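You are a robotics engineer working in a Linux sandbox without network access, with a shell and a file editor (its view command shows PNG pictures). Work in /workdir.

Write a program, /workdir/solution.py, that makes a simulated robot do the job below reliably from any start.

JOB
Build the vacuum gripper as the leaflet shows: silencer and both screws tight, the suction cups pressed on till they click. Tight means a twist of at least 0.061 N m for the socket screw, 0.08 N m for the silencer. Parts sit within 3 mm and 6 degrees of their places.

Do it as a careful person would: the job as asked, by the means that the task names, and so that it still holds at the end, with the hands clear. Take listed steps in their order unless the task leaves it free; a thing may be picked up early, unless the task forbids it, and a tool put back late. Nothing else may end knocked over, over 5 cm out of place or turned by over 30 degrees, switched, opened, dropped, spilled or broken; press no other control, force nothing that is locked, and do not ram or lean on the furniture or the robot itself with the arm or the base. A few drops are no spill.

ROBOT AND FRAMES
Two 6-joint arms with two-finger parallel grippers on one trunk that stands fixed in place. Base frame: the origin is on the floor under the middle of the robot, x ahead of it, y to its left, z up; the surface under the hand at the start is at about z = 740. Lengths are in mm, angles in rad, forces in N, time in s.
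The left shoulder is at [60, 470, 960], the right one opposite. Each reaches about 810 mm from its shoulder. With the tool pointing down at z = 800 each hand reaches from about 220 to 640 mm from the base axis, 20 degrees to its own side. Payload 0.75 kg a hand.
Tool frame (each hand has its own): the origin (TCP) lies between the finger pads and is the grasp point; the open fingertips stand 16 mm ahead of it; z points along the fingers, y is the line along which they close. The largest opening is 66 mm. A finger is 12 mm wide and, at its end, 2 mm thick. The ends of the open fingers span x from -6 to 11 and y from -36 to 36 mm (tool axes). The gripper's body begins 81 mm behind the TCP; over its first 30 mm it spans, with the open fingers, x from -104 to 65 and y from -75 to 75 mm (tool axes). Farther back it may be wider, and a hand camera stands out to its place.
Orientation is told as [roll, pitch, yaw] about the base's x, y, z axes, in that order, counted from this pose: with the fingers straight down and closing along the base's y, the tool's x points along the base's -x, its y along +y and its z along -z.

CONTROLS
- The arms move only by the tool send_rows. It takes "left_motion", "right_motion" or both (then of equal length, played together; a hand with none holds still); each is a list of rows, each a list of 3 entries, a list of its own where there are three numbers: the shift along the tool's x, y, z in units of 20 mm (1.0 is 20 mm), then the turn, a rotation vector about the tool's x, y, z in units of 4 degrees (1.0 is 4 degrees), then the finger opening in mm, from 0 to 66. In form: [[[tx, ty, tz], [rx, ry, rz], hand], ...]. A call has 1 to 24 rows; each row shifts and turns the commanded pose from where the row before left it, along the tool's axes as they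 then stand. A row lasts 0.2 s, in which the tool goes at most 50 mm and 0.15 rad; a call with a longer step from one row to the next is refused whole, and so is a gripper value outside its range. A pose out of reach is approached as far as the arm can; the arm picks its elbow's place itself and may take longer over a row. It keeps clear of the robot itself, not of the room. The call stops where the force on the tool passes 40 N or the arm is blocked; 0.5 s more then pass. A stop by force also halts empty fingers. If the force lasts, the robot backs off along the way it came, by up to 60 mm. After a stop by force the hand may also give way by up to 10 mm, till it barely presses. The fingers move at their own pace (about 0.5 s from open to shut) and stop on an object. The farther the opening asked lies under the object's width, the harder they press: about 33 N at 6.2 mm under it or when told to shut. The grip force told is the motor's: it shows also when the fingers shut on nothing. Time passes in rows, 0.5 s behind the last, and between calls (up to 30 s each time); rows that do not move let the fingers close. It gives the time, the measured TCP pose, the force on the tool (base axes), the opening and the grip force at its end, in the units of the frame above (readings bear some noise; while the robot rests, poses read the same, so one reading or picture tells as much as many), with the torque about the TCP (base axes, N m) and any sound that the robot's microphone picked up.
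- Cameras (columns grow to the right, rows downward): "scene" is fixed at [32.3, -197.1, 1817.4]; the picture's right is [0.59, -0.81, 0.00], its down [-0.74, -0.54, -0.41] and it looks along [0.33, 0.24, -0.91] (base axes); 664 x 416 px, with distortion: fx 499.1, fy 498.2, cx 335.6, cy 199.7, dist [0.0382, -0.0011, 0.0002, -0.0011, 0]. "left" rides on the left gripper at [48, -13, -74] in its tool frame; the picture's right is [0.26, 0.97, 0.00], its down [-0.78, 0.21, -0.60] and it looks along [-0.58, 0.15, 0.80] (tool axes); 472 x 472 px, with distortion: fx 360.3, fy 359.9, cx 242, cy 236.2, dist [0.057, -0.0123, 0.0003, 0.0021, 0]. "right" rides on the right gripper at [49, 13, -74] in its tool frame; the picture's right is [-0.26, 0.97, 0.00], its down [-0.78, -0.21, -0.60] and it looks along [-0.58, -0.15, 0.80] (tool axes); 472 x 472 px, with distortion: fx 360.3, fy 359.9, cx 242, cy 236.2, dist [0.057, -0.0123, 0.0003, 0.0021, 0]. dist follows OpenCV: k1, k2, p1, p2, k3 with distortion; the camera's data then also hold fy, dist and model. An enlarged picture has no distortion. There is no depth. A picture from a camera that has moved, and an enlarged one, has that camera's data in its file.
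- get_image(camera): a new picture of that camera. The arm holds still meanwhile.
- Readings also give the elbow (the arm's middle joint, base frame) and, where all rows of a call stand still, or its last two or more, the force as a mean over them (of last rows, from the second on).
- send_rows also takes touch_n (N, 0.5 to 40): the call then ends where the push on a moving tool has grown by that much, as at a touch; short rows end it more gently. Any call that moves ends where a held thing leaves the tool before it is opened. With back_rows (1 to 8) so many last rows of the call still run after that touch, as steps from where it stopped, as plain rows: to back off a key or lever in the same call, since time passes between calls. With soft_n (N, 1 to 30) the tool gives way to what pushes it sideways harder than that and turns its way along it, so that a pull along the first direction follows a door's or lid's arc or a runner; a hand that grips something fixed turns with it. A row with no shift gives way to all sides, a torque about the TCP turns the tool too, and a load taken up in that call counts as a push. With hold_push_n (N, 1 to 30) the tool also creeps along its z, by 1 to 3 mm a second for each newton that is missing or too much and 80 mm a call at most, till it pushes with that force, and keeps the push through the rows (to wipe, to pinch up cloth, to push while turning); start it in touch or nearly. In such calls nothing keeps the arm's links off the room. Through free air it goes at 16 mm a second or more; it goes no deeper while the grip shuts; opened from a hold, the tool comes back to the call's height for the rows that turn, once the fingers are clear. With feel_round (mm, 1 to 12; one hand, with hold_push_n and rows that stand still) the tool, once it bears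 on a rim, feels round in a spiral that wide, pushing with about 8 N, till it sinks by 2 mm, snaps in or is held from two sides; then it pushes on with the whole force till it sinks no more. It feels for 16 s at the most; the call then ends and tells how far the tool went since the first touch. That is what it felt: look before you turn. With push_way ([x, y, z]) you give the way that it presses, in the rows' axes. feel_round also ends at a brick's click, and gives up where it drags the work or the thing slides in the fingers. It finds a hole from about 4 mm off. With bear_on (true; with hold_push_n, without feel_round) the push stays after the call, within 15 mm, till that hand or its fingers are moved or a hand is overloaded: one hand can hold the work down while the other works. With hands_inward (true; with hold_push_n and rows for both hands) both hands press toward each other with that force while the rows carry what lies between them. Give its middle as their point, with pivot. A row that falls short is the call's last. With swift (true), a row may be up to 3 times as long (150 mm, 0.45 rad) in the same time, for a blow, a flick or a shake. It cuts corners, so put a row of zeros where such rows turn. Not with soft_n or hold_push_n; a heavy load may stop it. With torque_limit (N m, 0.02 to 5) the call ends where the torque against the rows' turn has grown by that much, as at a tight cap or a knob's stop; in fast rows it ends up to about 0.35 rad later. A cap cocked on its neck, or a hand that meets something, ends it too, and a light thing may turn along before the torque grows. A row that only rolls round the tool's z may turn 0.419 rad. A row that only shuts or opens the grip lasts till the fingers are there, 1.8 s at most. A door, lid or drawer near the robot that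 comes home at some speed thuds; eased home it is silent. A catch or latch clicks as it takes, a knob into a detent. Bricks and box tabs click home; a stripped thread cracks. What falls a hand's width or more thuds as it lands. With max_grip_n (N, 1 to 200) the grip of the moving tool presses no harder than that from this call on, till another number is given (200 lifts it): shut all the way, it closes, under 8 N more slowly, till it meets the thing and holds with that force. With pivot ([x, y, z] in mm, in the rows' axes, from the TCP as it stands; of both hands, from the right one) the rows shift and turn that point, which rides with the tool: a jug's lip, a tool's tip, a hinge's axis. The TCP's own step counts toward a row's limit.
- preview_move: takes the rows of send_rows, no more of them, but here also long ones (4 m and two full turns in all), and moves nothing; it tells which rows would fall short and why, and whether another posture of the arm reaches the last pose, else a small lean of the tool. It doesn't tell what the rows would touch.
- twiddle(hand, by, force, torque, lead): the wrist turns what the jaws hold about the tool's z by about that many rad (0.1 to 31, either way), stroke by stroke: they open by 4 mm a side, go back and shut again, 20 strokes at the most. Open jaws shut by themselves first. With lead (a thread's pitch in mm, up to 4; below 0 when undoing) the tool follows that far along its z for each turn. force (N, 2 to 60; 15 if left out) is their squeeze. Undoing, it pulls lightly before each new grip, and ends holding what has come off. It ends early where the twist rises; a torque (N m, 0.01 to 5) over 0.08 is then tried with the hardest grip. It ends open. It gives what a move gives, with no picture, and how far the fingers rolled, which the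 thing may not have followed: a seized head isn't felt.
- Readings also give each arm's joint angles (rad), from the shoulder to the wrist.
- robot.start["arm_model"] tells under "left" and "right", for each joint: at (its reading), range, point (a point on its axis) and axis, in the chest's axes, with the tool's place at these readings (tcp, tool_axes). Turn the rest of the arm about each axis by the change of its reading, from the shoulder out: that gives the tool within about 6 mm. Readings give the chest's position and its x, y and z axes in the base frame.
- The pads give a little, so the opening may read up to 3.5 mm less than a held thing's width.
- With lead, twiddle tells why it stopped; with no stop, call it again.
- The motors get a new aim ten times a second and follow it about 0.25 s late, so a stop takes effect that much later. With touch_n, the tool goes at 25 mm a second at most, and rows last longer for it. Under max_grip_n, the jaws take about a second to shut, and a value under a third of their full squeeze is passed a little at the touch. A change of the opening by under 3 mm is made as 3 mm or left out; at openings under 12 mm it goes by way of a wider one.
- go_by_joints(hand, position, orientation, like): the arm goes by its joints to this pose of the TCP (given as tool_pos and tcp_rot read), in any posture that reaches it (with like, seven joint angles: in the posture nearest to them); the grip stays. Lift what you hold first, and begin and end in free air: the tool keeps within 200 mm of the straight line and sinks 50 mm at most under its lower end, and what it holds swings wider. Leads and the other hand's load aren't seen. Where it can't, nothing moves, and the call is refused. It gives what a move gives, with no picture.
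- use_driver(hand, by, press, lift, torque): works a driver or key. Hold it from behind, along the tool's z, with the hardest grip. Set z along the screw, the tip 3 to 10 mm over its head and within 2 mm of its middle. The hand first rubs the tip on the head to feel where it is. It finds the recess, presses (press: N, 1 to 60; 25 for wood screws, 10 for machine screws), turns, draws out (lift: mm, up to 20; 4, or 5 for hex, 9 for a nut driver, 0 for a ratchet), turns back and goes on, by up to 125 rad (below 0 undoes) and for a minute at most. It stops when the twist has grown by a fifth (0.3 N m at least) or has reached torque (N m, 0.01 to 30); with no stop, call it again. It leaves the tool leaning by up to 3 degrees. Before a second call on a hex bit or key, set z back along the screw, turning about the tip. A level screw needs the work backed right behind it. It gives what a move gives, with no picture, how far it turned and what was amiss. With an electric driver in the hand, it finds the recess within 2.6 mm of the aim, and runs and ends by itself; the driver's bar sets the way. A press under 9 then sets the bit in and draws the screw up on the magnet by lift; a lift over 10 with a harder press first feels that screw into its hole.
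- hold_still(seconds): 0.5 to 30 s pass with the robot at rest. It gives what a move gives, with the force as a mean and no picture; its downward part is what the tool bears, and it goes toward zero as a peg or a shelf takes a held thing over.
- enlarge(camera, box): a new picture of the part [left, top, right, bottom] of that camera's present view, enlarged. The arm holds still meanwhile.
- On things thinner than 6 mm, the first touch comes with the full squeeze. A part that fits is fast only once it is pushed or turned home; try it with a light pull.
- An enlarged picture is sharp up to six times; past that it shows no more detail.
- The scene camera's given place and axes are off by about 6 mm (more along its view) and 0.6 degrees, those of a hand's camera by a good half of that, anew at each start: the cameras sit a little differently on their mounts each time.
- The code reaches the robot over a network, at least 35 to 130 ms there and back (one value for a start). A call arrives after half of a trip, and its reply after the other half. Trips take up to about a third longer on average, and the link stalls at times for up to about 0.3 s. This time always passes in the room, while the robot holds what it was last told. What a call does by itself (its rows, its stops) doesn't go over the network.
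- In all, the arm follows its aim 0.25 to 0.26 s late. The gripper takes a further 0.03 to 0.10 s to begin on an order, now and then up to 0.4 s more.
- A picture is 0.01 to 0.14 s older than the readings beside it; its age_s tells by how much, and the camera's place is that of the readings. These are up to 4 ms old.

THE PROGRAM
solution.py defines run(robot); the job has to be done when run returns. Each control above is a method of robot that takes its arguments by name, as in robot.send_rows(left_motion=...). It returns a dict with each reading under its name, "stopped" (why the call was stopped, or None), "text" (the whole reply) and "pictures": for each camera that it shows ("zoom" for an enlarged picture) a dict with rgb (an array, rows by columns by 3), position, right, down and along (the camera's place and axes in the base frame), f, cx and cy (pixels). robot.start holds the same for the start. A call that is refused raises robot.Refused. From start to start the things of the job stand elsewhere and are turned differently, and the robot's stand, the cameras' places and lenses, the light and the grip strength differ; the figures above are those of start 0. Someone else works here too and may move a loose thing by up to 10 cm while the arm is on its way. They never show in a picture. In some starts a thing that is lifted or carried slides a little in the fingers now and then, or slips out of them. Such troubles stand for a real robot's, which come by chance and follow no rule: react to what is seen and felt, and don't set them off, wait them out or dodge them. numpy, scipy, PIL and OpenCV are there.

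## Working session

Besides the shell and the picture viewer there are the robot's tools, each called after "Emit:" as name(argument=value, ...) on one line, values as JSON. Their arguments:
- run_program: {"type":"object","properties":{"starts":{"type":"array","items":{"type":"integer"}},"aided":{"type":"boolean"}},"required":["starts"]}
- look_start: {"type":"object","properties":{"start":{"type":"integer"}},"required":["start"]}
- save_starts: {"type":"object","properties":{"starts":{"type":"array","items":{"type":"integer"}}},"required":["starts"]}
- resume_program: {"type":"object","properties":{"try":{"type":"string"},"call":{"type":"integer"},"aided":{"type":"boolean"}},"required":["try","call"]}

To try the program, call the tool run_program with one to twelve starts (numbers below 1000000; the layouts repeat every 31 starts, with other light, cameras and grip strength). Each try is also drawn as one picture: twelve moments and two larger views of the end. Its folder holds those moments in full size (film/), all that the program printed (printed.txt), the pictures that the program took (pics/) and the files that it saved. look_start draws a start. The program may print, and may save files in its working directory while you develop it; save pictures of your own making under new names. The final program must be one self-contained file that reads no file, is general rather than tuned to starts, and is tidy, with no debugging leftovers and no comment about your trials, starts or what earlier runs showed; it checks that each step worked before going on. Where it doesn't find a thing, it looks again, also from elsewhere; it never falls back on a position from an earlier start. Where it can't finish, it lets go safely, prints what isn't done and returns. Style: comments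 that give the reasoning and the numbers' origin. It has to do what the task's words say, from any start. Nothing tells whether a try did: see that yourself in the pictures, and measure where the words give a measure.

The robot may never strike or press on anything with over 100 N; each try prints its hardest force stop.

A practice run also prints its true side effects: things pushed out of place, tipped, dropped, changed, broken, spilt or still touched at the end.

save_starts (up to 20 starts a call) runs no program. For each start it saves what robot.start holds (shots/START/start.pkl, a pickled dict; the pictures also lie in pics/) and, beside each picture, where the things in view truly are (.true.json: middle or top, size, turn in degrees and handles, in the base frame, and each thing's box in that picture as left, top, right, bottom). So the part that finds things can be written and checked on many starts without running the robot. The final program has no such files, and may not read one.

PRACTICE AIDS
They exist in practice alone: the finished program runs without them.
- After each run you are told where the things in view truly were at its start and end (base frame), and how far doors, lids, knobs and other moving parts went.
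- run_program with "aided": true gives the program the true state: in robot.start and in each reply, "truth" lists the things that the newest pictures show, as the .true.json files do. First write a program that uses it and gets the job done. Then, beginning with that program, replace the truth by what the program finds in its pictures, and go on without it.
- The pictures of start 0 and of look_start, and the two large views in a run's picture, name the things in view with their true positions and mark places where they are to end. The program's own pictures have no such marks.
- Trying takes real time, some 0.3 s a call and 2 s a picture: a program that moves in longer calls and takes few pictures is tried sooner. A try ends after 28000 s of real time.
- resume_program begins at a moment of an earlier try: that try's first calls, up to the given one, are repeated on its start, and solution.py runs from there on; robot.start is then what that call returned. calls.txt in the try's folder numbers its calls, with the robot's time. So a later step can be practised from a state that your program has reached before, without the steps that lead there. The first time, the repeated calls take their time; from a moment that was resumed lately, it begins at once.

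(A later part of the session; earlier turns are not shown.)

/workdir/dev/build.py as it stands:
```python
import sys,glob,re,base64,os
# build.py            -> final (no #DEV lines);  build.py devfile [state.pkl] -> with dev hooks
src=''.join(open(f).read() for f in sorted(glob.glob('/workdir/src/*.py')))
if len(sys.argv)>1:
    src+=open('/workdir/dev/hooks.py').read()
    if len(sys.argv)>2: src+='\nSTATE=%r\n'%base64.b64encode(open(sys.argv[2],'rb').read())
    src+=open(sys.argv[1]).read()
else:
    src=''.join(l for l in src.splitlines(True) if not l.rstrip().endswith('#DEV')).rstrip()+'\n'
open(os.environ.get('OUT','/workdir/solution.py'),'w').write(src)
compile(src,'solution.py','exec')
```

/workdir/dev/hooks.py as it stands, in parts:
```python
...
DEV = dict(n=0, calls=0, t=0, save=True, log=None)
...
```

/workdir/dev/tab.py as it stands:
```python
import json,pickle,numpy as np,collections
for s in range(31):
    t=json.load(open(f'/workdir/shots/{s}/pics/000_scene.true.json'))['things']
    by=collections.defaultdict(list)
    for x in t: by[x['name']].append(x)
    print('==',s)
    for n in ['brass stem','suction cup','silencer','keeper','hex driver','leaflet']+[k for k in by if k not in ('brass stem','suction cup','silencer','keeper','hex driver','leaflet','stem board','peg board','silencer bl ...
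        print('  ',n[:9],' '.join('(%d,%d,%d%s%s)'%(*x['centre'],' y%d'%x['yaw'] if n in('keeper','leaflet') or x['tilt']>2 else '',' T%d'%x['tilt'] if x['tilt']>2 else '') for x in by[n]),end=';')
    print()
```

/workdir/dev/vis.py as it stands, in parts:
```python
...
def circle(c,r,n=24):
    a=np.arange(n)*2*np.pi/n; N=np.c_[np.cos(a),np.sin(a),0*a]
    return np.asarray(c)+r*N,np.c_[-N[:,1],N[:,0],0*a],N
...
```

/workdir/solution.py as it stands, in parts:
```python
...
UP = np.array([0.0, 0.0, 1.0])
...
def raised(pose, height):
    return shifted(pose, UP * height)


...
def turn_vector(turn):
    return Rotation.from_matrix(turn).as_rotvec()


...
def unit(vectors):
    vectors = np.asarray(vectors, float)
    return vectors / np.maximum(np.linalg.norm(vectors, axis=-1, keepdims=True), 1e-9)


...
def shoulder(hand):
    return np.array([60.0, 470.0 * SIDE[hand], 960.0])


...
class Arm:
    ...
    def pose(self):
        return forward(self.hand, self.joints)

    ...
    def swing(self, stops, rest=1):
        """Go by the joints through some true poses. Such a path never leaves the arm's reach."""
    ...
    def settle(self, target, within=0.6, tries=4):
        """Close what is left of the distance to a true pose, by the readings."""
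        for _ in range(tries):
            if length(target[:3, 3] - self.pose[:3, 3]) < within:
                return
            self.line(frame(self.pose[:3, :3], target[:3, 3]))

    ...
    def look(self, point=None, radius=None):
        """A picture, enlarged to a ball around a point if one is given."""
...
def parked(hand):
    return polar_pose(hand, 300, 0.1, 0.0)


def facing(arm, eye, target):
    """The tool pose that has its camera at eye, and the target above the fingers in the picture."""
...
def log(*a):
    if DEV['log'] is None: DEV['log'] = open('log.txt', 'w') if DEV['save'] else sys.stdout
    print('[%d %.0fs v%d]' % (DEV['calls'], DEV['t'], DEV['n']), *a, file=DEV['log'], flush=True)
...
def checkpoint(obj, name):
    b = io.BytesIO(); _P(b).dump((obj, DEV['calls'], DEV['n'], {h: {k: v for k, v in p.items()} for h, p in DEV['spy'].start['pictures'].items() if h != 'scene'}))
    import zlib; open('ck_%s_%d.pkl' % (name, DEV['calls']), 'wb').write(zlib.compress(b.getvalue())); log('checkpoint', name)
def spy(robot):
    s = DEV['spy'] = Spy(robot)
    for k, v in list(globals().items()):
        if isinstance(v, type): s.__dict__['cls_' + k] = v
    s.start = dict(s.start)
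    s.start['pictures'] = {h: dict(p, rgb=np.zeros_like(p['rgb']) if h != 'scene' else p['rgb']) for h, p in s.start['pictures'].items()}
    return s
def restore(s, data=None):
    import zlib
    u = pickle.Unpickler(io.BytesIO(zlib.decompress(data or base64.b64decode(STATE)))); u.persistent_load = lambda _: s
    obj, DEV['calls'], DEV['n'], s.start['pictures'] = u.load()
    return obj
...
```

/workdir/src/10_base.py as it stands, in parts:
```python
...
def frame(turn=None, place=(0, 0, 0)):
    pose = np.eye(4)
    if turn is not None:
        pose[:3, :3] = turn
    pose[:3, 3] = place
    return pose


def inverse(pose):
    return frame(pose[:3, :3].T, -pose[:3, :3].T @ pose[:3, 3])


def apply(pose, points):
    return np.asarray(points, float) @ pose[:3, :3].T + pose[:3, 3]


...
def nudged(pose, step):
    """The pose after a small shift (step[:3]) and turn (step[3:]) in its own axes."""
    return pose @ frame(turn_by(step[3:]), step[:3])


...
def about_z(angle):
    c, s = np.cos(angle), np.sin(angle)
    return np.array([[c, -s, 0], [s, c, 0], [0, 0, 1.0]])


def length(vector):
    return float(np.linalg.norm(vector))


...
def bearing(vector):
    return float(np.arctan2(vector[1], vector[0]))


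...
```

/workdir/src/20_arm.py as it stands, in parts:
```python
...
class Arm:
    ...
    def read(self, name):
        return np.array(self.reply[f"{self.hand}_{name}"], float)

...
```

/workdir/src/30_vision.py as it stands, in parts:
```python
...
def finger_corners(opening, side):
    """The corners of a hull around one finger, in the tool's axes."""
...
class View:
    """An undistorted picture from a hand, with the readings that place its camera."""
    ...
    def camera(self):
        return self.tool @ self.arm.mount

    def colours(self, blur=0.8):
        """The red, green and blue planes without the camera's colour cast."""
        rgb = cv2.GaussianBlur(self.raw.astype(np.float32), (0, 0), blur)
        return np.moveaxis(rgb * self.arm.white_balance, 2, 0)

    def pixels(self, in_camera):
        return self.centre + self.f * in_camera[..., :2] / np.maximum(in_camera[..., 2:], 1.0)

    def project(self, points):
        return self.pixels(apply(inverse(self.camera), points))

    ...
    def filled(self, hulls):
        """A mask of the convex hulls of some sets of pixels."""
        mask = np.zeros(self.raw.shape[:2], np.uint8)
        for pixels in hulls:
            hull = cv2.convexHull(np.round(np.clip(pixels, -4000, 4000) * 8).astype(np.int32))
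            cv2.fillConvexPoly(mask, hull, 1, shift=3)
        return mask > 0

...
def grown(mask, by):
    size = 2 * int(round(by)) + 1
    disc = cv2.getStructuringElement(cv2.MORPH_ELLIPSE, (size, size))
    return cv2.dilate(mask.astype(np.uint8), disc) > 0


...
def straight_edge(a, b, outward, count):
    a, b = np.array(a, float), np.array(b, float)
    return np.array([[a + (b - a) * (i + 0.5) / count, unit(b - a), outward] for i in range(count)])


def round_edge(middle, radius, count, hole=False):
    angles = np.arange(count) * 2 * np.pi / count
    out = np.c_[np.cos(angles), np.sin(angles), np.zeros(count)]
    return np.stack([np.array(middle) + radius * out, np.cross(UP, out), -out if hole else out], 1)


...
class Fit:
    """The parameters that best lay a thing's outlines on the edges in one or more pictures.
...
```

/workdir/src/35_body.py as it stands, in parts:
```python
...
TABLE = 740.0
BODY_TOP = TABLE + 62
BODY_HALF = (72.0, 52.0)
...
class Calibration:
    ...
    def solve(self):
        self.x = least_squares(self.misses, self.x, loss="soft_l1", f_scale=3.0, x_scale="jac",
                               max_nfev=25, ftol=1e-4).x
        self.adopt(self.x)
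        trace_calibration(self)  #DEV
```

```bash
cd /workdir && ls runs/005_start0 runs/012_start0 | head -120; cat dev/m.py; cat runs/012_start0/log.txt | tail -20; python3 dev/tab.py | head -70
```

```text
runs/005_start0:
body.pkl
body.png
body_side.pkl
body_side.png
calls.txt
cup.pkl
cup.png
cup_z.pkl
cup_z.png
film
film.png
keeper.pkl
keeper.png
leaf.pkl
leaf.png
leaf1.pkl
leaf1.png
leaf2.pkl
leaf2.png
pics
printed.txt
screws.pkl
screws.png
screws_z.pkl
screws_z.png
sil.pkl
sil.png
sil_z.pkl
sil_z.png
solution.py
stem.pkl
stem.png
stem_z.pkl
stem_z.png

runs/012_start0:
calls.txt
ck_cal_47.pkl
film
film.png
log.txt
o001.jpg
o005.jpg
o007.jpg
o010.jpg
o011.jpg
o013.jpg
o014.jpg
o015.jpg
o016.jpg
o017.jpg
o018.jpg
o019.jpg
o020.jpg
o021.jpg
o022.jpg
pics
printed.txt
solution.py
truth.pkl
v001.pkl
v002.pkl
v003.pkl
v004.pkl
v005.pkl
v006.pkl
v007.pkl
v008.pkl
v009.pkl
v010.pkl
v011.pkl
v012.pkl
v013.pkl
v014.pkl
v015.pkl
v016.pkl
v017.pkl
v018.pkl
v019.pkl
v020.pkl
v021.pkl
v022.pkl
import sys,cv2,numpy as np,os
# usage: m.py cols scale files...
cols=int(sys.argv[1]);sc=float(sys.argv[2]);fs=sys.argv[3:]
ims=[cv2.imread(f) for f in fs]
ims=[cv2.resize(i,None,fx=sc,fy=sc,interpolation=cv2.INTER_CUBIC if sc>1 else cv2.INTER_AREA) for i in ims]
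H=max(i.shape[0] for i in ims);W=max(i.shape[1] for i in ims)
n=(len(ims)+cols-1)//cols
m=np.zeros((H*n,W*cols,3),np.uint8)
for k,i in enumerate(ims):
    cv2.putText(i,os.path.basename(fs[k])[:-4],(4,14),0,0.45,(0,255,255),1)
    m[k//cols*H:k//cols*H+i.shape[0],k%cols*W:k%cols*W+i.shape[1]]=i
cv2.imwrite('/workdir/tmp/m.png',m)
[13 17s v6] [0.96 1.   0.99]
[25 32s v12] [0.95 1.   0.96]
[25 32s v12] calib body [397.67 -98.7 ] yaw -90.01 n 3 rms 0.57 tips [ 0.   -0.02  0.03  0.03 -0.12  0.12]
[25 32s v12]     left [-0.34 -0.25 -0.03 -1.04  0.06  0.06] [0.96 0.45 0.79]
[25 32s v12]     right [-0.8   0.01  0.08  2.16 -0.27  1.16] [1.94 0.3  2.46]
[27 37s v13] cal view (255, np.float64(0.9807692307692307))
[29 40s v14] cal view (241, np.float64(0.926923076923077))
[31 42s v15] cal view (253, np.float64(0.9730769230769231))
[33 44s v16] cal view (256, np.float64(0.9846153846153847))
[35 47s v17] cal view (254, np.float64(0.9769230769230769))
[38 55s v18] cal view (248, np.float64(0.9538461538461539))
[40 57s v19] cal view (240, np.float64(0.9230769230769231))
[42 60s v20] cal view (251, np.float64(0.9653846153846154))
[44 62s v21] cal view (259, np.float64(0.9961538461538462))
[46 65s v22] cal view (242, np.float64(0.9958847736625515))
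[47 68s v22] calib body [395.88 -98.6 ] yaw -90.05 n 13 rms 0.94 tips [-1.09  1.4   0.45  0.46 -0.31  0.08]
[47 68s v22]     left [ 0.26 -0.14 -0.1  -1.11  0.21  0.73] [1.95 0.97 1.08]
[47 68s v22]     right [-0.85 -0.18  0.07  2.42 -0.04  1.23] [1.8  0.14 2.37]
[47 68s v22] cpu 0.839938515
[47 68s v22] checkpoint cal
== 0
   brass ste (553,286,766) (224,187,766) (360,11,766) (336,332,766);   suction c (299,21,754) (307,-134,754) (328,-470,754);   silencer (245,46,761);   keeper (440,98,756 y-90);   hex drive (479,-428,807);   leaflet (638,-12,873 y-98);
== 1
   brass ste (494,261,766) (533,536,766) (425,511,766) (483,26,766);   suction c (551,156,754) (341,-254,754) (567,-81,754) (269,-121,754);   silencer (587,300,761);   keeper (533,421,756 y-112);   hex drive (471,-193,807);   leaflet ;
== 2
   brass ste (581,167,766) (522,-65,766) (498,29,766) (580,242,766);   suction c (488,-226,754) (320,-115,754) (470,-287,754) (366,-489,754);   silencer (356,-47,761);   keeper (466,175,756 y-92);   hex drive ;   leaflet ;   keeper re (466,175,746);
== 3
   brass ste (395,-65,766) (424,-237,766) (317,174,766);   suction c (362,-493,754) (460,-104,754) (300,-281,754) (406,-294,754);   silencer (225,-501,761);   keeper (428,135,756 y-73);   hex drive (453,-482,807);   leaflet (621,-134,873 y-93);
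== 4
   brass ste (569,348,766) (484,-165,766) (419,61,766) (402,-60,766);   suction c (374,-227,754) (553,-212,754) (622,-205,754) (652,-89,754);   silencer (482,-423,761);   keeper (659,106,756 y-106);   hex drive (628,-412,807);   leaflet ;
== 5
   brass ste (277,254,766) (636,436,766) (331,163,766) (325,253,748 y-8 T98);   suction c (325,-14,754) (493,247,754) (377,223,754) (532,21,754);   silencer (550,-87,761);   keeper (473,384,756 y-75);   hex drive (474,-168,807);   leaflet ;
== 6
   brass ste (237,218,766) (221,66,766) (298,-23,766) (358,58,766);   suction c (328,-132,754) (387,-370,754) (520,-127,754) (336,-223,762);   silencer (274,-97,761);   keeper (491,92,756 y-110);   hex drive (473,-386,807);   leaflet ;
== 7
   brass ste (406,204,766) (308,151,766) (383,252,766) (417,-51,766);   suction c (302,-312,754) (542,-212,754) (239,-240,754 y14 T87) (297,-212,762);   silencer (498,21,761);   keeper (410,347,756 y-93);   hex drive (424,-212,807);   leaflet ;
== 8
   brass ste (225,157,766) (414,91,766) (361,473,766) (505,91,766);   suction c (410,-397,754) (278,-30,754) (436,-110,754) (492,-74,754);   silencer (316,96,761);   keeper (509,268,756 y-69);   hex drive (444,-256,807);   leaflet ;
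== 9
   brass ste (496,312,766) (386,398,766) (565,271,766) (452,82,766);   suction c (352,-29,754) (386,25,754) (491,-157,754) (563,-143,754);   silencer (638,-18,761);   keeper (557,144,756 y-75);   hex drive (550,-334,807);   leaflet ;
== 10
   brass ste (420,288,766) (348,-17,766) (283,333,766);   suction c (290,-497,754) (339,-208,754) (414,-497,754) (504,-219,754);   silencer (427,-188,761);   keeper (409,168,756 y-86);   hex drive (510,-427,807);   leaflet ;   keeper re (409,168,746);
== 11
   brass ste (503,165,766) (258,222,766) (435,291,766);   suction c (265,-101,754) (310,-492,754) (336,-276,754) (408,-432,755 y82 T87);   silencer (352,-1,761);   keeper (418,136,756 y-85);   hex drive (496,-447,807);   leaflet (656,29,873 y-83);   keeper re (418,136,746);
== 12
   brass ste (657,253,766) (636,-3,766) (334,74,766) (433,110,766);   suction c (599,-60,754) (411,1,754) (349,-8,754) (484,-238,754);   silencer (550,-385,761);   keeper (526,169,756 y-76);   hex drive (590,-259,807);   leaflet ;
== 13
   brass ste (357,56,766) (492,116,766) (447,112,766) (394,-31,766);   suction c (562,-170,754) (458,-356,754) (621,-259,754) (368,-359,754);   silencer (450,-134,761);   keeper (608,216,756 y-100);   hex drive (540,-329,807);   leaflet ;
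== 14
   brass ste (605,190,766) (437,-20,766) (356,26,766) (487,269,766);   suction c (466,-477,754) (577,-252,754) (445,-342,762) (603,-75,754);   silencer (617,-136,761);   keeper (555,81,756 y-71);   hex drive ;   leaflet ;   keeper re (555,81,746);
== 15
   brass ste (486,134,766) (446,97,766) (672,177,766) (362,319,766);   suction c (395,-352,754) (453,41,754) (478,-216,762) (683,-148,754);   silencer ;   keeper (577,287,756 y-108);   hex drive (577,-279,807);   leaflet ;
== 16
   brass ste (403,-39,766) (619,35,766) (337,-46,766) (376,13,766);   suction c (459,-463,754) (379,-318,762) (412,-261,754) (503,24,754);   silencer (602,-121,761);   keeper (556,174,756 y-79);   hex drive (549,-324,807);   leaflet ;
== 17
   brass ste (396,127,766) (456,237,766) (502,416,766) (467,480,766);   suction c (586,-90,754) (351,30,754) (495,-161,754) (602,-250,754);   silencer (518,58,761);   keeper (551,236,756 y-81);   hex drive (482,-331,807);   leaflet ;
== 18
   brass ste (492,8,766) (434,-21,766) (237,-103,766) (440,247,766);   suction c (504,-169,754) (381,-34,754) (589,-377,754) (524,-303,754);   silencer (267,-29,761);   keeper (410,98,756 y-92);   hex drive (432,-403,807);   leaflet ;   keeper re (410,98,746);
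== 19
   brass ste (533,200,766) (529,123,766) (366,149,766) (288,162,766);   suction c (291,-117,754) (436,147,754) (413,-366,754) (515,-16,754);   silencer (396,-93,761);   keeper (511,307,756 y-92);   hex drive (482,-274,807);   leaflet ;   keeper re (511,307,746);
== 20
   brass ste (268,312,766) (502,-49,766) (254,-6,766) (478,12,766);   suction c (479,-234,754) (339,-250,754) (511,-367,754) (474,-157,754);   silencer (280,-69,761);   keeper (422,127,756 y-97);   hex drive (428,-424,807);   leaflet ;
== 21
   brass ste (309,49,766) (418,189,748 y44 T98) (557,28,766) (271,288,766);   suction c (316,-39,754) (644,-236,754) (513,-213,762) (372,-358,754);   silencer (391,67,761);   keeper (458,206,756 y-84);   hex drive (488,-398,807);   leaflet (724,53,873 y-100);
== 22
   brass ste (318,140,748 y-134 T98) (663,152,766) (555,-17,766) (543,41,766);   suction c (394,-23,754) (550,-245,754) (637,-66,754) (514,-371,754);   silencer (359,-111,761);   keeper (541,186,756 y-81);   hex drive (583,-458,807);   leaflet ;
== 23
   brass ste (532,105,766) (409,250,766) (547,339,766) (243,133,766);   suction c (499,-106,754) (514,-165,754) (335,-140,754) (491,-39,754);   silencer (390,-173,761);   keeper (437,138,756 y-103);   hex drive (452,-360,807);   leaflet ;
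== 24
   brass ste (578,229,766) (574,-59,766) (524,-58,766) (415,-129,766);   suction c (447,-186,754) (500,-278,754) (369,-341,754) (442,-311,754);   silencer (625,-316,761);   keeper (598,64,756 y-89);   hex drive ;   leaflet ;   keeper re (598,64,746);
== 25
   brass ste (561,219,766) (295,82,766) (316,-69,766) (546,-197,766);   suction c (348,12,754) (390,-186,754) (387,-424,754) (554,-262,754);   silencer (290,124,761);   keeper (519,112,756 y-81);   hex drive (474,-387,807);   leaflet ;   keeper re (519,112,746);
== 26
   brass ste (296,-187,766) (402,-247,766) (354,-193,766) (281,126,766);   suction c (373,-341,754) (570,-453,754) (305,-502,762) (294,-350,754);   silencer (491,-321,761);   keeper (500,118,756 y-105);   hex drive (489,-471,807);   leaflet ;
== 27
   brass ste (362,125,766) (513,242,766) (446,-143,766) (561,196,748 y92 T98);   suction c (663,-415,754) (570,-292,754) (398,-529,754) (489,-521,754);   silencer (679,-161,761);   keeper (618,18,756 y-98);   hex drive ;   leaflet ;   keeper re (618,18,746);
== 28
   brass ste (456,339,766) (529,157,766) (360,175,766) (341,359,766);   suction c (602,-123,754) (359,117,754) (511,-103,754) (355,-182,762);   silencer (588,52,761);   keeper (545,300,756 y-81);   hex drive (555,-279,807);   leaflet ;
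== 29
   brass ste (415,283,766) (367,309,766) (256,32,766);   suction c (243,-351,762) (481,13,754) (328,-476,754) (516,-213,754);   silencer (316,-130,761);   keeper (447,147,756 y-123);   hex drive ;   leaflet (685,-65,873 y-84);   keeper re (447,147,746);
== 30
   brass ste (476,106,766) (619,532,766) (597,486,766) (515,232,766);   suction c (432,-35,754) (420,247,754) (640,66,754) (426,-159,762);   silencer (612,7,761);   keeper (594,370,756 y-99);   hex drive (589,-180,807);   leaflet ;
```

View /workdir/start0/pics/000_scene.png

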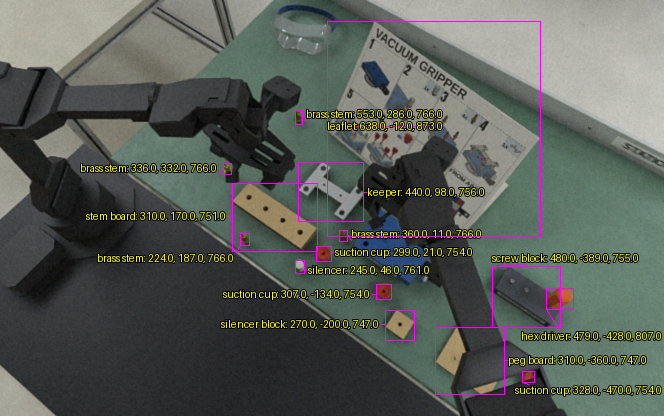

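```bash
cd /workdir && R=runs/005_start0 && python3 dev/m.py 3 1 $R/stem_z.png $R/cup_z.png $R/sil_z.png $R/screws_z.png $R/keeper.png $R/body_side.png
```

```text
(no output)
```

View /workdir/tmp/m.png

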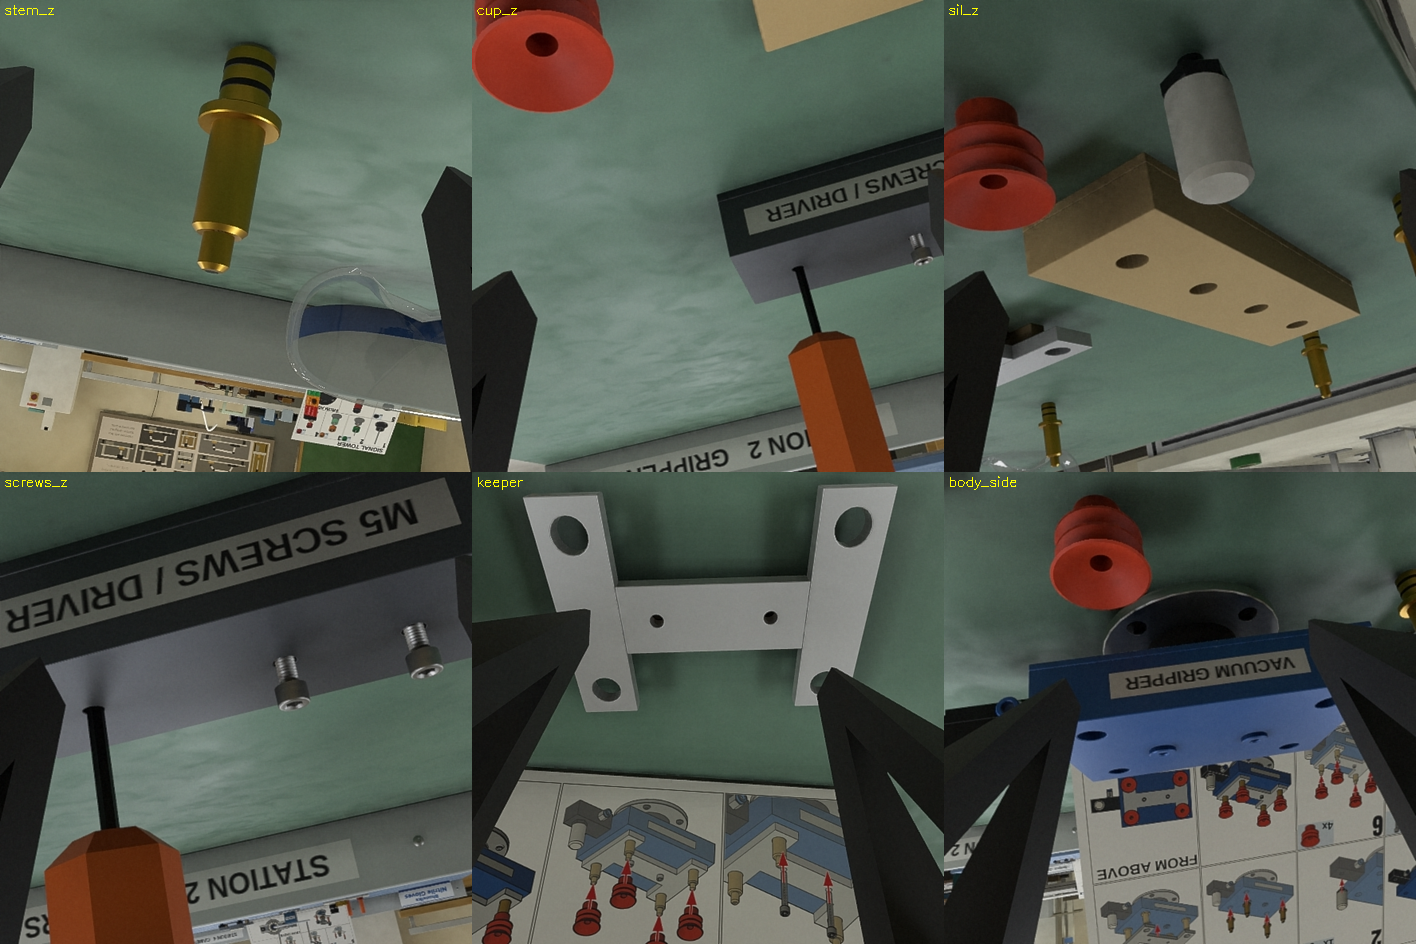

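```bash
cd /workdir && cat > dev/x_prof.py <<'EOF'
def run(robot):
    robot=spy(robot); c=restore(robot); L,R=c.arms
    off=np.array([5.9,1.4,0])
    def see(a,p,rad,eyes,name):
        p=np.array(p,float)+off
        for short,side,z in eyes:
            d=unit((p-shoulder(a.hand))*[1,1,0])
            eye=p-d*short+np.cross(UP,d)*side; eye[2]=z
            T=facing(a,eye,p)
            a.swing([T]); e0=a.pose[:3,3]-T[:3,3]
            a.settle(T); e1=a.pose[:3,3]-T[:3,3]
            v=a.look(p,rad); log(name,e0,e1,np.degrees(turn_vector(T[:3,:3].T@a.pose[:3,:3])))
    see(L,(553,286,766),36,[(80,0,930),(200,0,900),(230,60,860)],'stem')
    L.swing([raised(L.pose,100)])
    see(L,(440,98,758),90,[(0,0,960),(120,40,960)],'keeper')
    see(L,(245,46,760),32,[(0,0,940),(150,80,940),(200,150,930)],'sil')
    L.swing([parked('left')])
    see(R,(328,-470,754),26,[(-30,0,930),(80,0,930)],'cup')
    see(R,(307,-134,754),26,[(160,-70,930),(200,-150,900)],'cup')
    R.swing([raised(R.pose,80)])
    see(R,(480,-360,778),32,[(0,0,1000),(130,0,950),(220,0,900)],'screw')
    see(R,(390,-212,792),40,[(0,0,960),(100,0,950)],'port')
    R.swing([parked('right')])
    checkpoint(c,'prof')
EOF
python3 dev/build.py dev/x_prof.py runs/012_start0/ck_cal_47.pkl; ls -la solution.py
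```

```text
-rw-r--r-- 1 agent agent 52510 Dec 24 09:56 solution.py
```

Emit:
resume_program(try="012_start0", call=47, aided=true)

```text
start 0: the program ran to its end; ended at 191 s after 88 calls; force stops 0; side effects: none; picture: runs/013_start0/film.png
truly, at the start (base frame, mm): brass stem middle [553.0, 286.0, 766.0], turned -51.0 degrees; brass stem middle [224.0, 187.0, 766.0], turned 107.0 degrees; brass stem middle [360.0, 11.0, 766.0], turned 155.0 degrees; brass stem middle [336.0, 332.0, 766.0], turned -69.0 degrees; keeper middle [440.0, 98.0, 756.0], turned -90.0 degrees; suction cup middle [299.0, 21.0, 754.0], turned -154.0 degrees; suction cup middle [307.0, -134.0, 754.0], turned 48.0 degrees; suction cup middle [328.0, -470.0, 754.0], turned -114.0 degrees; silencer middle [245.0, 46.0, 761.0], turned -133.0 degrees; silencer block middle [270.0, -200.0, 747.0], turned -90.0 degrees; stem board middle [310.0, 170.0, 751.0], turned -90.0 degrees; leaflet middle [638.0, -12.0, 873.0], turned -98.0 degrees; peg board middle [310.0, -360.0, 747.0], turned -90.0 degrees; hex driver middle [479.0, -428.0, 807.0], turned -91.0 degrees; screw block middle [480.0, -389.0, 755.0], turned -91.0 degrees
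truly, at the end (base frame, mm): brass stem middle [553.0, 286.0, 766.0], turned -51.0 degrees; brass stem middle [224.0, 187.0, 766.0], turned 107.0 degrees; brass stem middle [360.0, 11.0, 766.0], turned 155.0 degrees; brass stem middle [336.0, 332.0, 766.0], turned -69.0 degrees; keeper middle [440.0, 98.0, 756.0], turned -90.0 degrees; suction cup middle [299.0, 21.0, 754.0], turned -154.0 degrees; suction cup middle [307.0, -134.0, 754.0], turned 48.0 degrees; suction cup middle [328.0, -470.0, 754.0], turned -114.0 degrees; suction cup middle [231.0, -468.0, 754.0], turned 166.0 degrees; socket screw middle [480.0, -344.0, 763.0], turned -91.0 degrees; socket screw middle [480.0, -377.0, 763.0], turned -91.0 degrees; silencer middle [245.0, 46.0, 761.0], turned -133.0 degrees; hex driver middle [479.0, -428.0, 807.0], turned -91.0 degrees; peg board middle [310.0, -360.0, 747.0], turned -90.0 degrees; screw block middle [480.0, -389.0, 755.0], turned -91.0 degrees; silencer block middle [270.0, -200.0, 747.0], turned -90.0 degrees
```

```bash
cd /workdir && cat runs/013_start0/log.txt; tail -5 runs/013_start0/calls.txt; cat > dev/off.py <<'EOF'
# offline helpers: exec the sources with hooks, load saved views
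import sys,glob,os,types
_src=''.join(open(f).read() for f in sorted(glob.glob('/workdir/src/*.py')))+open('/workdir/dev/hooks.py').read()
open('/workdir/tmp/all.py','w').write(_src)
exec(compile(_src,'/workdir/tmp/all.py','exec'))
DEV['save']=False
def loadview(run,n,arm=None):
    d=pickle.load(open(glob.glob('/workdir/runs/%s/v%03d.pkl'%(run,n))[0],'rb'))
    a=Arm.__new__(Arm) if arm is None else arm
    if arm is None: a.hand=d['hand'];a.offsets=d['offsets'];a.mount=d['mount'];a.given_mount=d['given'];a.white_balance=d['wb']
    v=View.__new__(View); v.arm=a; v.reading=d['reading']; v.opening=d['opening']; v.raw=d['raw']; v.f=d['f']; v.centre=d['centre']
    v.size=np.array(v.raw.shape[1::-1]); v.n=n
    v.fingers=v.filled([v.pixels(apply(inverse(a.mount),finger_corners(v.opening,s))) for s in (1,-1)])
    return v
def show(ims,cols,scale=1,name='m'):
    ims=[(getattr(i,'im',None) if getattr(i,'im',None) is not None else i.raw[:,:,::-1]) if isinstance(i,View) else i for i in ims]
    ims=[cv2.resize(np.ascontiguousarray(i),None,fx=scale,fy=scale,interpolation=cv2.INTER_CUBIC if scale>1 else cv2.INTER_AREA) for i in ims]
    H=max(i.shape[0] for i in ims);W=max(i.shape[1] for i in ims);n=(len(ims)+cols-1)//cols
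    m=np.zeros((H*n,W*cols,3),np.uint8)
    for k,i in enumerate(ims): m[k//cols*H:k//cols*H+i.shape[0],k%cols*W:k%cols*W+i.shape[1]]=i if i.ndim==3 else i[...,None]
    cv2.imwrite('/workdir/tmp/%s.png'%name,m)
EOF
cat > dev/sv.py <<'EOF'
# sv.py run cols scale n n n-m ... : montage of saved views (overlay if there is one, suffix r for raw)
import sys,pickle,cv2,numpy as np,os,glob
run=glob.glob('/workdir/runs/'+sys.argv[1])[0];cols=int(sys.argv[2]);sc=float(sys.argv[3]);ns=[]
for a in sys.argv[4:]:
    raw=a.endswith('r');a=a.rstrip('r')
    ns+=[(n,raw) for n in (range(int(a.split('-')[0]),int(a.split('-')[1])+1) if '-' in a else [int(a)])]
ims=[]
for n,raw in ns:
    o='%s/o%03d.jpg'%(run,n)
    if not os.path.exists('%s/v%03d.pkl'%(run,n)): continue
    i=cv2.imread(o) if os.path.exists(o) and not raw else np.ascontiguousarray(pickle.load(open('%s/v%03d.pkl'%(run,n),'rb'))['raw'][:,:,::-1])
    i=cv2.resize(i,None,fx=sc,fy=sc,interpolation=cv2.INTER_CUBIC if sc>1 else cv2.INTER_AREA);cv2.putText(i,str(n),(4,14),0,0.45,(0,255,255),1);ims.append(i)
H=max(i.shape[0] for i in ims);W=max(i.shape[1] for i in ims);n=(len(ims)+cols-1)//cols
m=np.zeros((H*n,W*min(cols,len(ims)),3),np.uint8)
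for k,i in enumerate(ims): m[k//cols*H:k//cols*H+i.shape[0],k%cols*W:k%cols*W+i.shape[1]]=i
cv2.imwrite('/workdir/tmp/m.png',m)
EOF
python3 dev/sv.py 013* 6 0.5 23-39
```

```text
[50 72s v23] stem [-4.39  1.35 -0.14] [-0.01  0.35 -0.03] [ 0.21 -0.22  0.01]
[54 77s v24] stem [0.54 2.02 0.98] [ 0.36 -0.24 -0.01] [-0.8   0.61  0.05]
[60 84s v25] stem [-2.31  0.85 -2.14] [-0.08  0.89 -1.61] [-0.27  0.67 -1.41]
[67 96s v26] keeper [-5.26  6.22  2.4 ] [-1.72  3.   -8.99] [-1.87 -1.24  0.52]
[73 103s v27] keeper [ 0.97  1.44 14.62] [ 0.03 -0.4  -0.67] [-1.09 -1.63 -0.76]
[77 108s v28] sil [-2.63  1.02  0.25] [-0.24 -0.48 -0.23] [-0.46  0.03  0.34]
[83 115s v29] sil [ 0.4   0.47 -0.27] [ 0.1  -0.22  0.82] [-0.04 -0.05 -0.3 ]
[86 118s v30] sil [ 0.95  1.23 -1.  ] [-0.23 -0.25 -0.2 ] [ 0.1   0.58 -0.27]
[91 130s v31] cup [-3.93  1.24  1.92] [ 0.16  0.04 -0.07] [0.01 0.19 0.47]
[98 141s v32] cup [0.53 0.28 0.64] [-0.05 -0.17 -0.56] [ 0.27 -0.37 -0.89]
[101 145s v33] cup [ 0.76 -2.26 -1.32] [-0.28 -0.06 -0.24] [0.23 0.53 0.35]
[104 149s v34] cup [ 0.74 -0.03  0.46] [0.34 0.08 0.46] [0.21 0.28 0.04]
[111 158s v35] screw [1.62 1.01 1.07] [-0.32 -0.27 -0.06] [-0.46 -0.21 -0.22]
[117 166s v36] screw [-1.01 -0.72  1.59] [-0.51 -0.13 -0.72] [ 0.15  0.24 -0.01]
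[123 173s v37] screw [-1.83 -2.31 -0.69] [-0.99  0.02 -1.55] [ 0.67  1.22 -0.14]
[128 181s v38] port [2.54 2.21 4.37] [-0.01 -0.11  0.15] [ 1.05 -0.73 -0.01]
[134 188s v39] port [-0.93 -0.81 -0.6 ] [0.12 0.4  0.64] [-0.04  0.16 -0.07]
[135 191s v39] checkpoint prof
131 186.4 s send_rows
132 187.6 s send_rows
133 188.5 s send_rows
134 188.6 s enlarge
135 191.2 s send_rows
```

View /workdir/tmp/m.png

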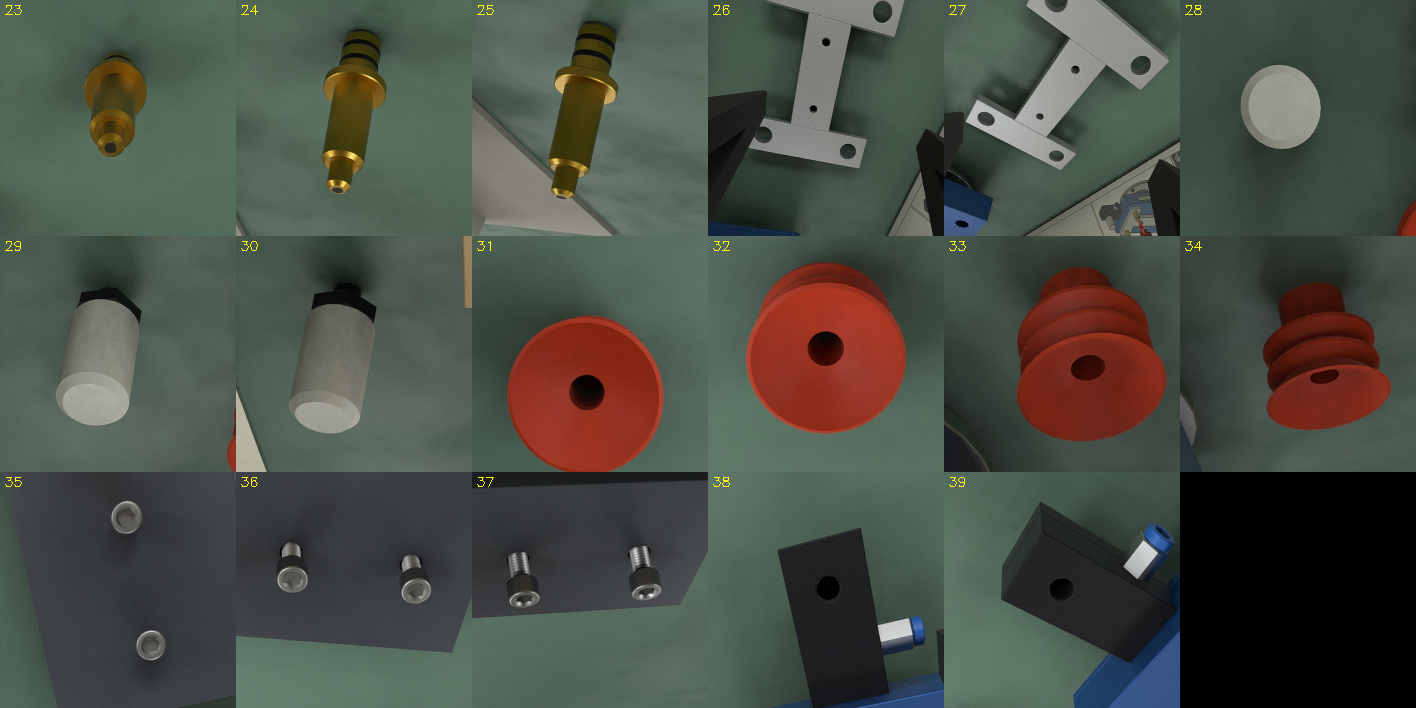

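```bash
cd /workdir && cat > tmp/a.py <<'EOF'
exec(open('/workdir/dev/off.py').read())
def tri(items):
    A=np.zeros((3,3));b=np.zeros(3)
    for v,px in items:
        C=v.camera;d=unit(C[:3,:3]@np.r_[(np.array(px)-v.centre)/v.f,1]);M=np.eye(3)-np.outer(d,d);A+=M;b+=M@C[:3,3]
    return np.linalg.solve(A,b)
V={n:loadview('013*',n) for n in range(23,40)}
def px(n,x,y): k=n-23; return (V[n],((x-236*(k%6))*2+.5,(y-236*(k//6))*2+.5))
stem=tri([px(23,110.5,147.5),px(24,339,190),px(25,562.5,197)]);print(stem)
sil=tri([px(28,1284.5,107),px(29,95.5,404.5),px(30,327,417)]);print(sil)
cup=tri([px(33,1091,386.5),px(34,1328.5,396)]);print(cup)
scr=tri([px(35,126,517.5),px(36,292,580),px(37,524,598)]);print(scr)
print(tri([px(38,828,588),px(39,1061,589)]))
def rect(v,p,z0,z1,s=14):
    d=unit((p-v.camera[:3,3])*[1,1,0]);e=np.cross(d,UP)
    r=np.arange(-18*s,18*s)/s;z=np.arange(z1*s,z0*s,-1)/s
    P=np.array([p[0],p[1],740])+r[None,:,None]*e+z[:,None,None]*UP
    m=v.project(P).astype(np.float32);im=cv2.remap(np.clip(v.raw[:,:,::-1]*1.7,0,255).astype(np.uint8),m[...,0],m[...,1],cv2.INTER_CUBIC)
    for zz in range(z0,z1):
        y=int((z1-zz)*s)
        for rr in range(-17,18): cv2.circle(im,(int((rr+18)*s),y),1 if zz%5==0 and rr%5==0 else 0,(255,255,255),-1)
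        if zz%5==0: cv2.putText(im,str(zz),(2,y+4),0,.45,(0,255,255))
    return im
show([rect(V[25],stem,-5,56),rect(V[30],sil,-5,56),rect(V[34],cup,-10,51)],3)
EOF
python3 tmp/a.py
```

```text
[554.23 287.96 793.9 ]
[247.32  48.63 781.25]
[ 307.3  -135.33  769.28]
[ 480.71 -376.18  782.83]
[ 395.6  -210.59  793.05]
```

View /workdir/tmp/m.png

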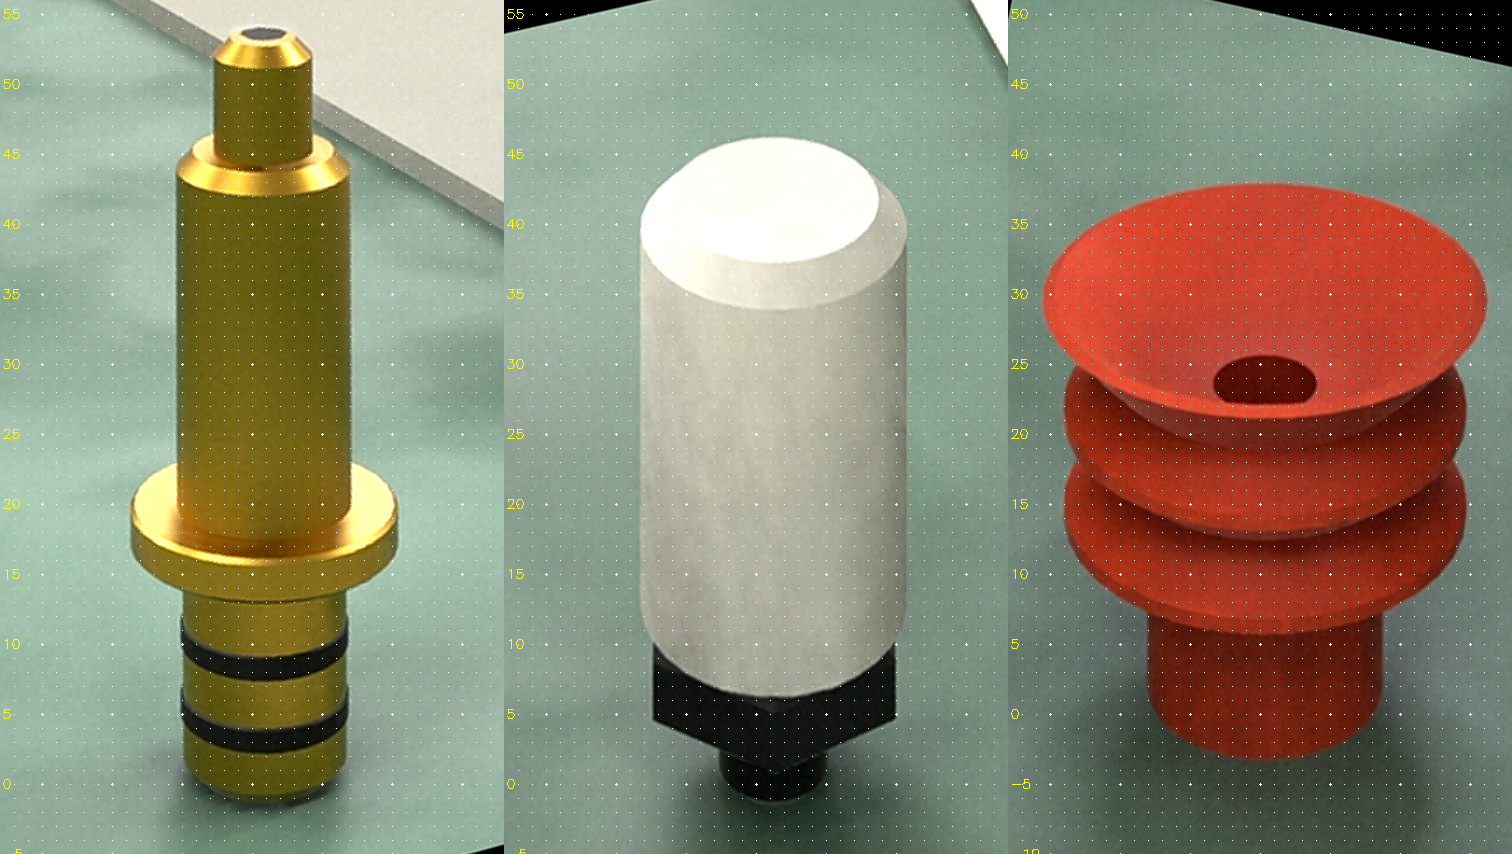

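```bash
cd /workdir && sed -i 's/BODY_TOP = TABLE + 62/BODY_TOP = TABLE + 61/' src/35_body.py && cat > src/40_parts.py <<'EOF'
# ---------------------------------------------------------------------------------------------
# The loose parts. Each has its origin in the middle of the end that goes in first, and z up.
# ---------------------------------------------------------------------------------------------


class Turned:
    """A kind of round part. Its profile lists (height, radius) of what has the part's colour."""

    def __init__(self, name, profile, mix, ceiling=255):
        self.name, self.profile = name, np.array(profile, float)
        self.mix, self.ceiling = np.array(mix, np.float32), ceiling
        self.height, self.radius = self.profile.max(0)

    def plane(self, view):
        """A mix of red, green and blue in which the part is brighter than what lies behind it."""
        return np.minimum(np.tensordot(self.mix, view.colours(), 1), self.ceiling)

    def radius_at(self, z):
        return np.interp(z, *self.profile.T, left=-1, right=-1)

    def outline(self, in_camera):
        """The silhouette: those rims and flanks that the camera's rays only graze."""
        eye = inverse(in_camera)[:3, 3]
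        closed = np.r_[self.profile[:1] * (1, 0), self.profile, self.profile[-1:] * (1, 0)]
        sides = unit(np.diff(closed, axis=0))
        edges = []
        for (z, r), (rise, widening) in zip(self.profile, sides[:-1] + sides[1:]):
            rim = round_edge((0, 0, z), r, int(5 * r) + 12)
            rim[:, 2] = rim[:, 2] * rise - UP * widening
            edges.append(rim)
        for (z0, r0), (z1, r1) in zip(self.profile, self.profile[1:]):
            grazing = (r0 - (r1 - r0) / max(z1 - z0, 1e-6) * (z0 - eye[2])) / max(length(eye[:2]), 1e-6)
            if z1 - z0 > 2 and abs(grazing) < 1:
                for side in (1, -1):
                    out = about_z(bearing(eye) + side * np.arccos(grazing))[:, 0]
                    edges.append(straight_edge(out * r0 + UP * z0, out * r1 + UP * z1, out,
                                               int((z1 - z0) * length(unit(eye)[:2])) + 1))
        edges = np.concatenate(edges)
        steps = np.linspace(-1, 1, 60)
        on_rays = edges[:, :1] + unit(edges[:, :1] - eye) * (45 * steps * abs(steps))[:, None]
        depth = self.radius_at(on_rays[..., 2]) - np.linalg.norm(on_rays[..., :2], axis=2)
        return edges[depth.max(1) < 0.03]


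STEM = Turned("stem", [(0, 5), (0.8, 5.8), (15, 5.8), (15.01, 9.5), (18, 9.5), (18.01, 6.25),
                       (42.5, 6.25), (44, 5), (44.01, 3.5), (50.7, 3.5), (52, 2.3)], (0.5, 0, -1), 5)
CUP = Turned("cup", [(0, 8.25), (10, 8.25), (12.5, 14), (13.5, 14), (16.5, 10), (19.5, 14), (20.5, 14),
                     (23, 10), (28, 15.5)], (1, -1, 0))
SILENCER = Turned("silencer", [(12, 9.5), (39, 9.5), (41, 7.5)], (1, -0.7, 0))
SCREW = Turned("screw", [(0, 2), (0.5, 2.45), (33, 2.45), (33.01, 4.25), (38, 4.25)], (1, 0, -1))


def fit_part(kind, views, guess, spread, reaches, hidden=None):
    """The fit of a part that lies still while it is pictured, and its pose."""
    seen = [(view, kind.plane(view), grown(view.fingers, 3), inverse(view.camera)) for view in views]
    fit = Fit(lambda x: [(view, plane, mask, to_camera @ nudged(guess, x))
                         for view, plane, mask, to_camera in seen], kind.outline, spread, reaches)
    return fit, nudged(guess, fit.x)


EOF
cat > tmp/a.py <<'EOF'
exec(open('/workdir/dev/off.py').read())
V={n:loadview('013*',n) for n in range(23,40)}
S=[3,3,3,.003,.003,1e-6]
for kind,ns,p in ((STEM,(23,24,25),(554.2,288,741.5)),(SILENCER,(28,29,30),(247.3,48.6,740.5)),(CUP,(33,34),(307.3,-135.3,741.3)),(CUP,(31,32),(328.5,-470,741))):
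    for n in ns:
        t=time.process_time()
        f,P=fit_part(kind,[V[n]],frame(None,p),[3,3,3,.05,.05,1e-6],(3,2,1,.5,.3)); print(kind.name,n,P[:3,3],np.degrees(f.x[3:5]),f.count,'%.2f'%f.share,np.sqrt(np.diag(f.covariance))[:3],'%.3f'%(time.process_time()-t))
show([V[n] for n in (24,25,30,32,33,34)],3)
EOF
python3 tmp/a.py
```

```text
stem 23 [553.92 287.51 742.46] [-0.37 -0.16] 74 0.78 [0.11 0.05 0.31] 0.053
stem 24 [554.6  287.73 742.2 ] [-0.25 -0.26] 102 0.68 [0.23 0.09 0.22] 0.061
stem 25 [553.81 287.17 741.54] [-0.58 -0.52] 117 0.71 [0.2  0.14 0.14] 0.057
silencer 28 [246.78  48.24 740.43] [-0.04 -0.39] 59 1.00 [1.52 1.52 0.23] 0.031
silencer 29 [246.19  48.23 740.43] [-1.16 -0.03] 89 0.91 [0.04 0.15 0.28] 0.034
silencer 30 [245.77  46.86 740.23] [-1.73  0.24] 80 0.75 [0.06 0.22 0.3 ] 0.038
cup 33 [ 306.91 -136.95  744.13] [ 1.41 -0.4 ] 99 0.74 [0.04 0.11 0.12] 0.056
cup 34 [ 307.7  -138.77  743.99] [-0.26  0.01] 92 0.57 [0.03 0.25 0.12] 0.063
cup 31 [ 328.43 -470.35  746.39] [-0.36  0.04] 87 0.77 [0.06 0.11 0.11] 0.050
cup 32 [ 327.17 -468.77  746.18] [ 0.22 -0.97] 101 0.90 [0.08 0.05 0.1 ] 0.056
```

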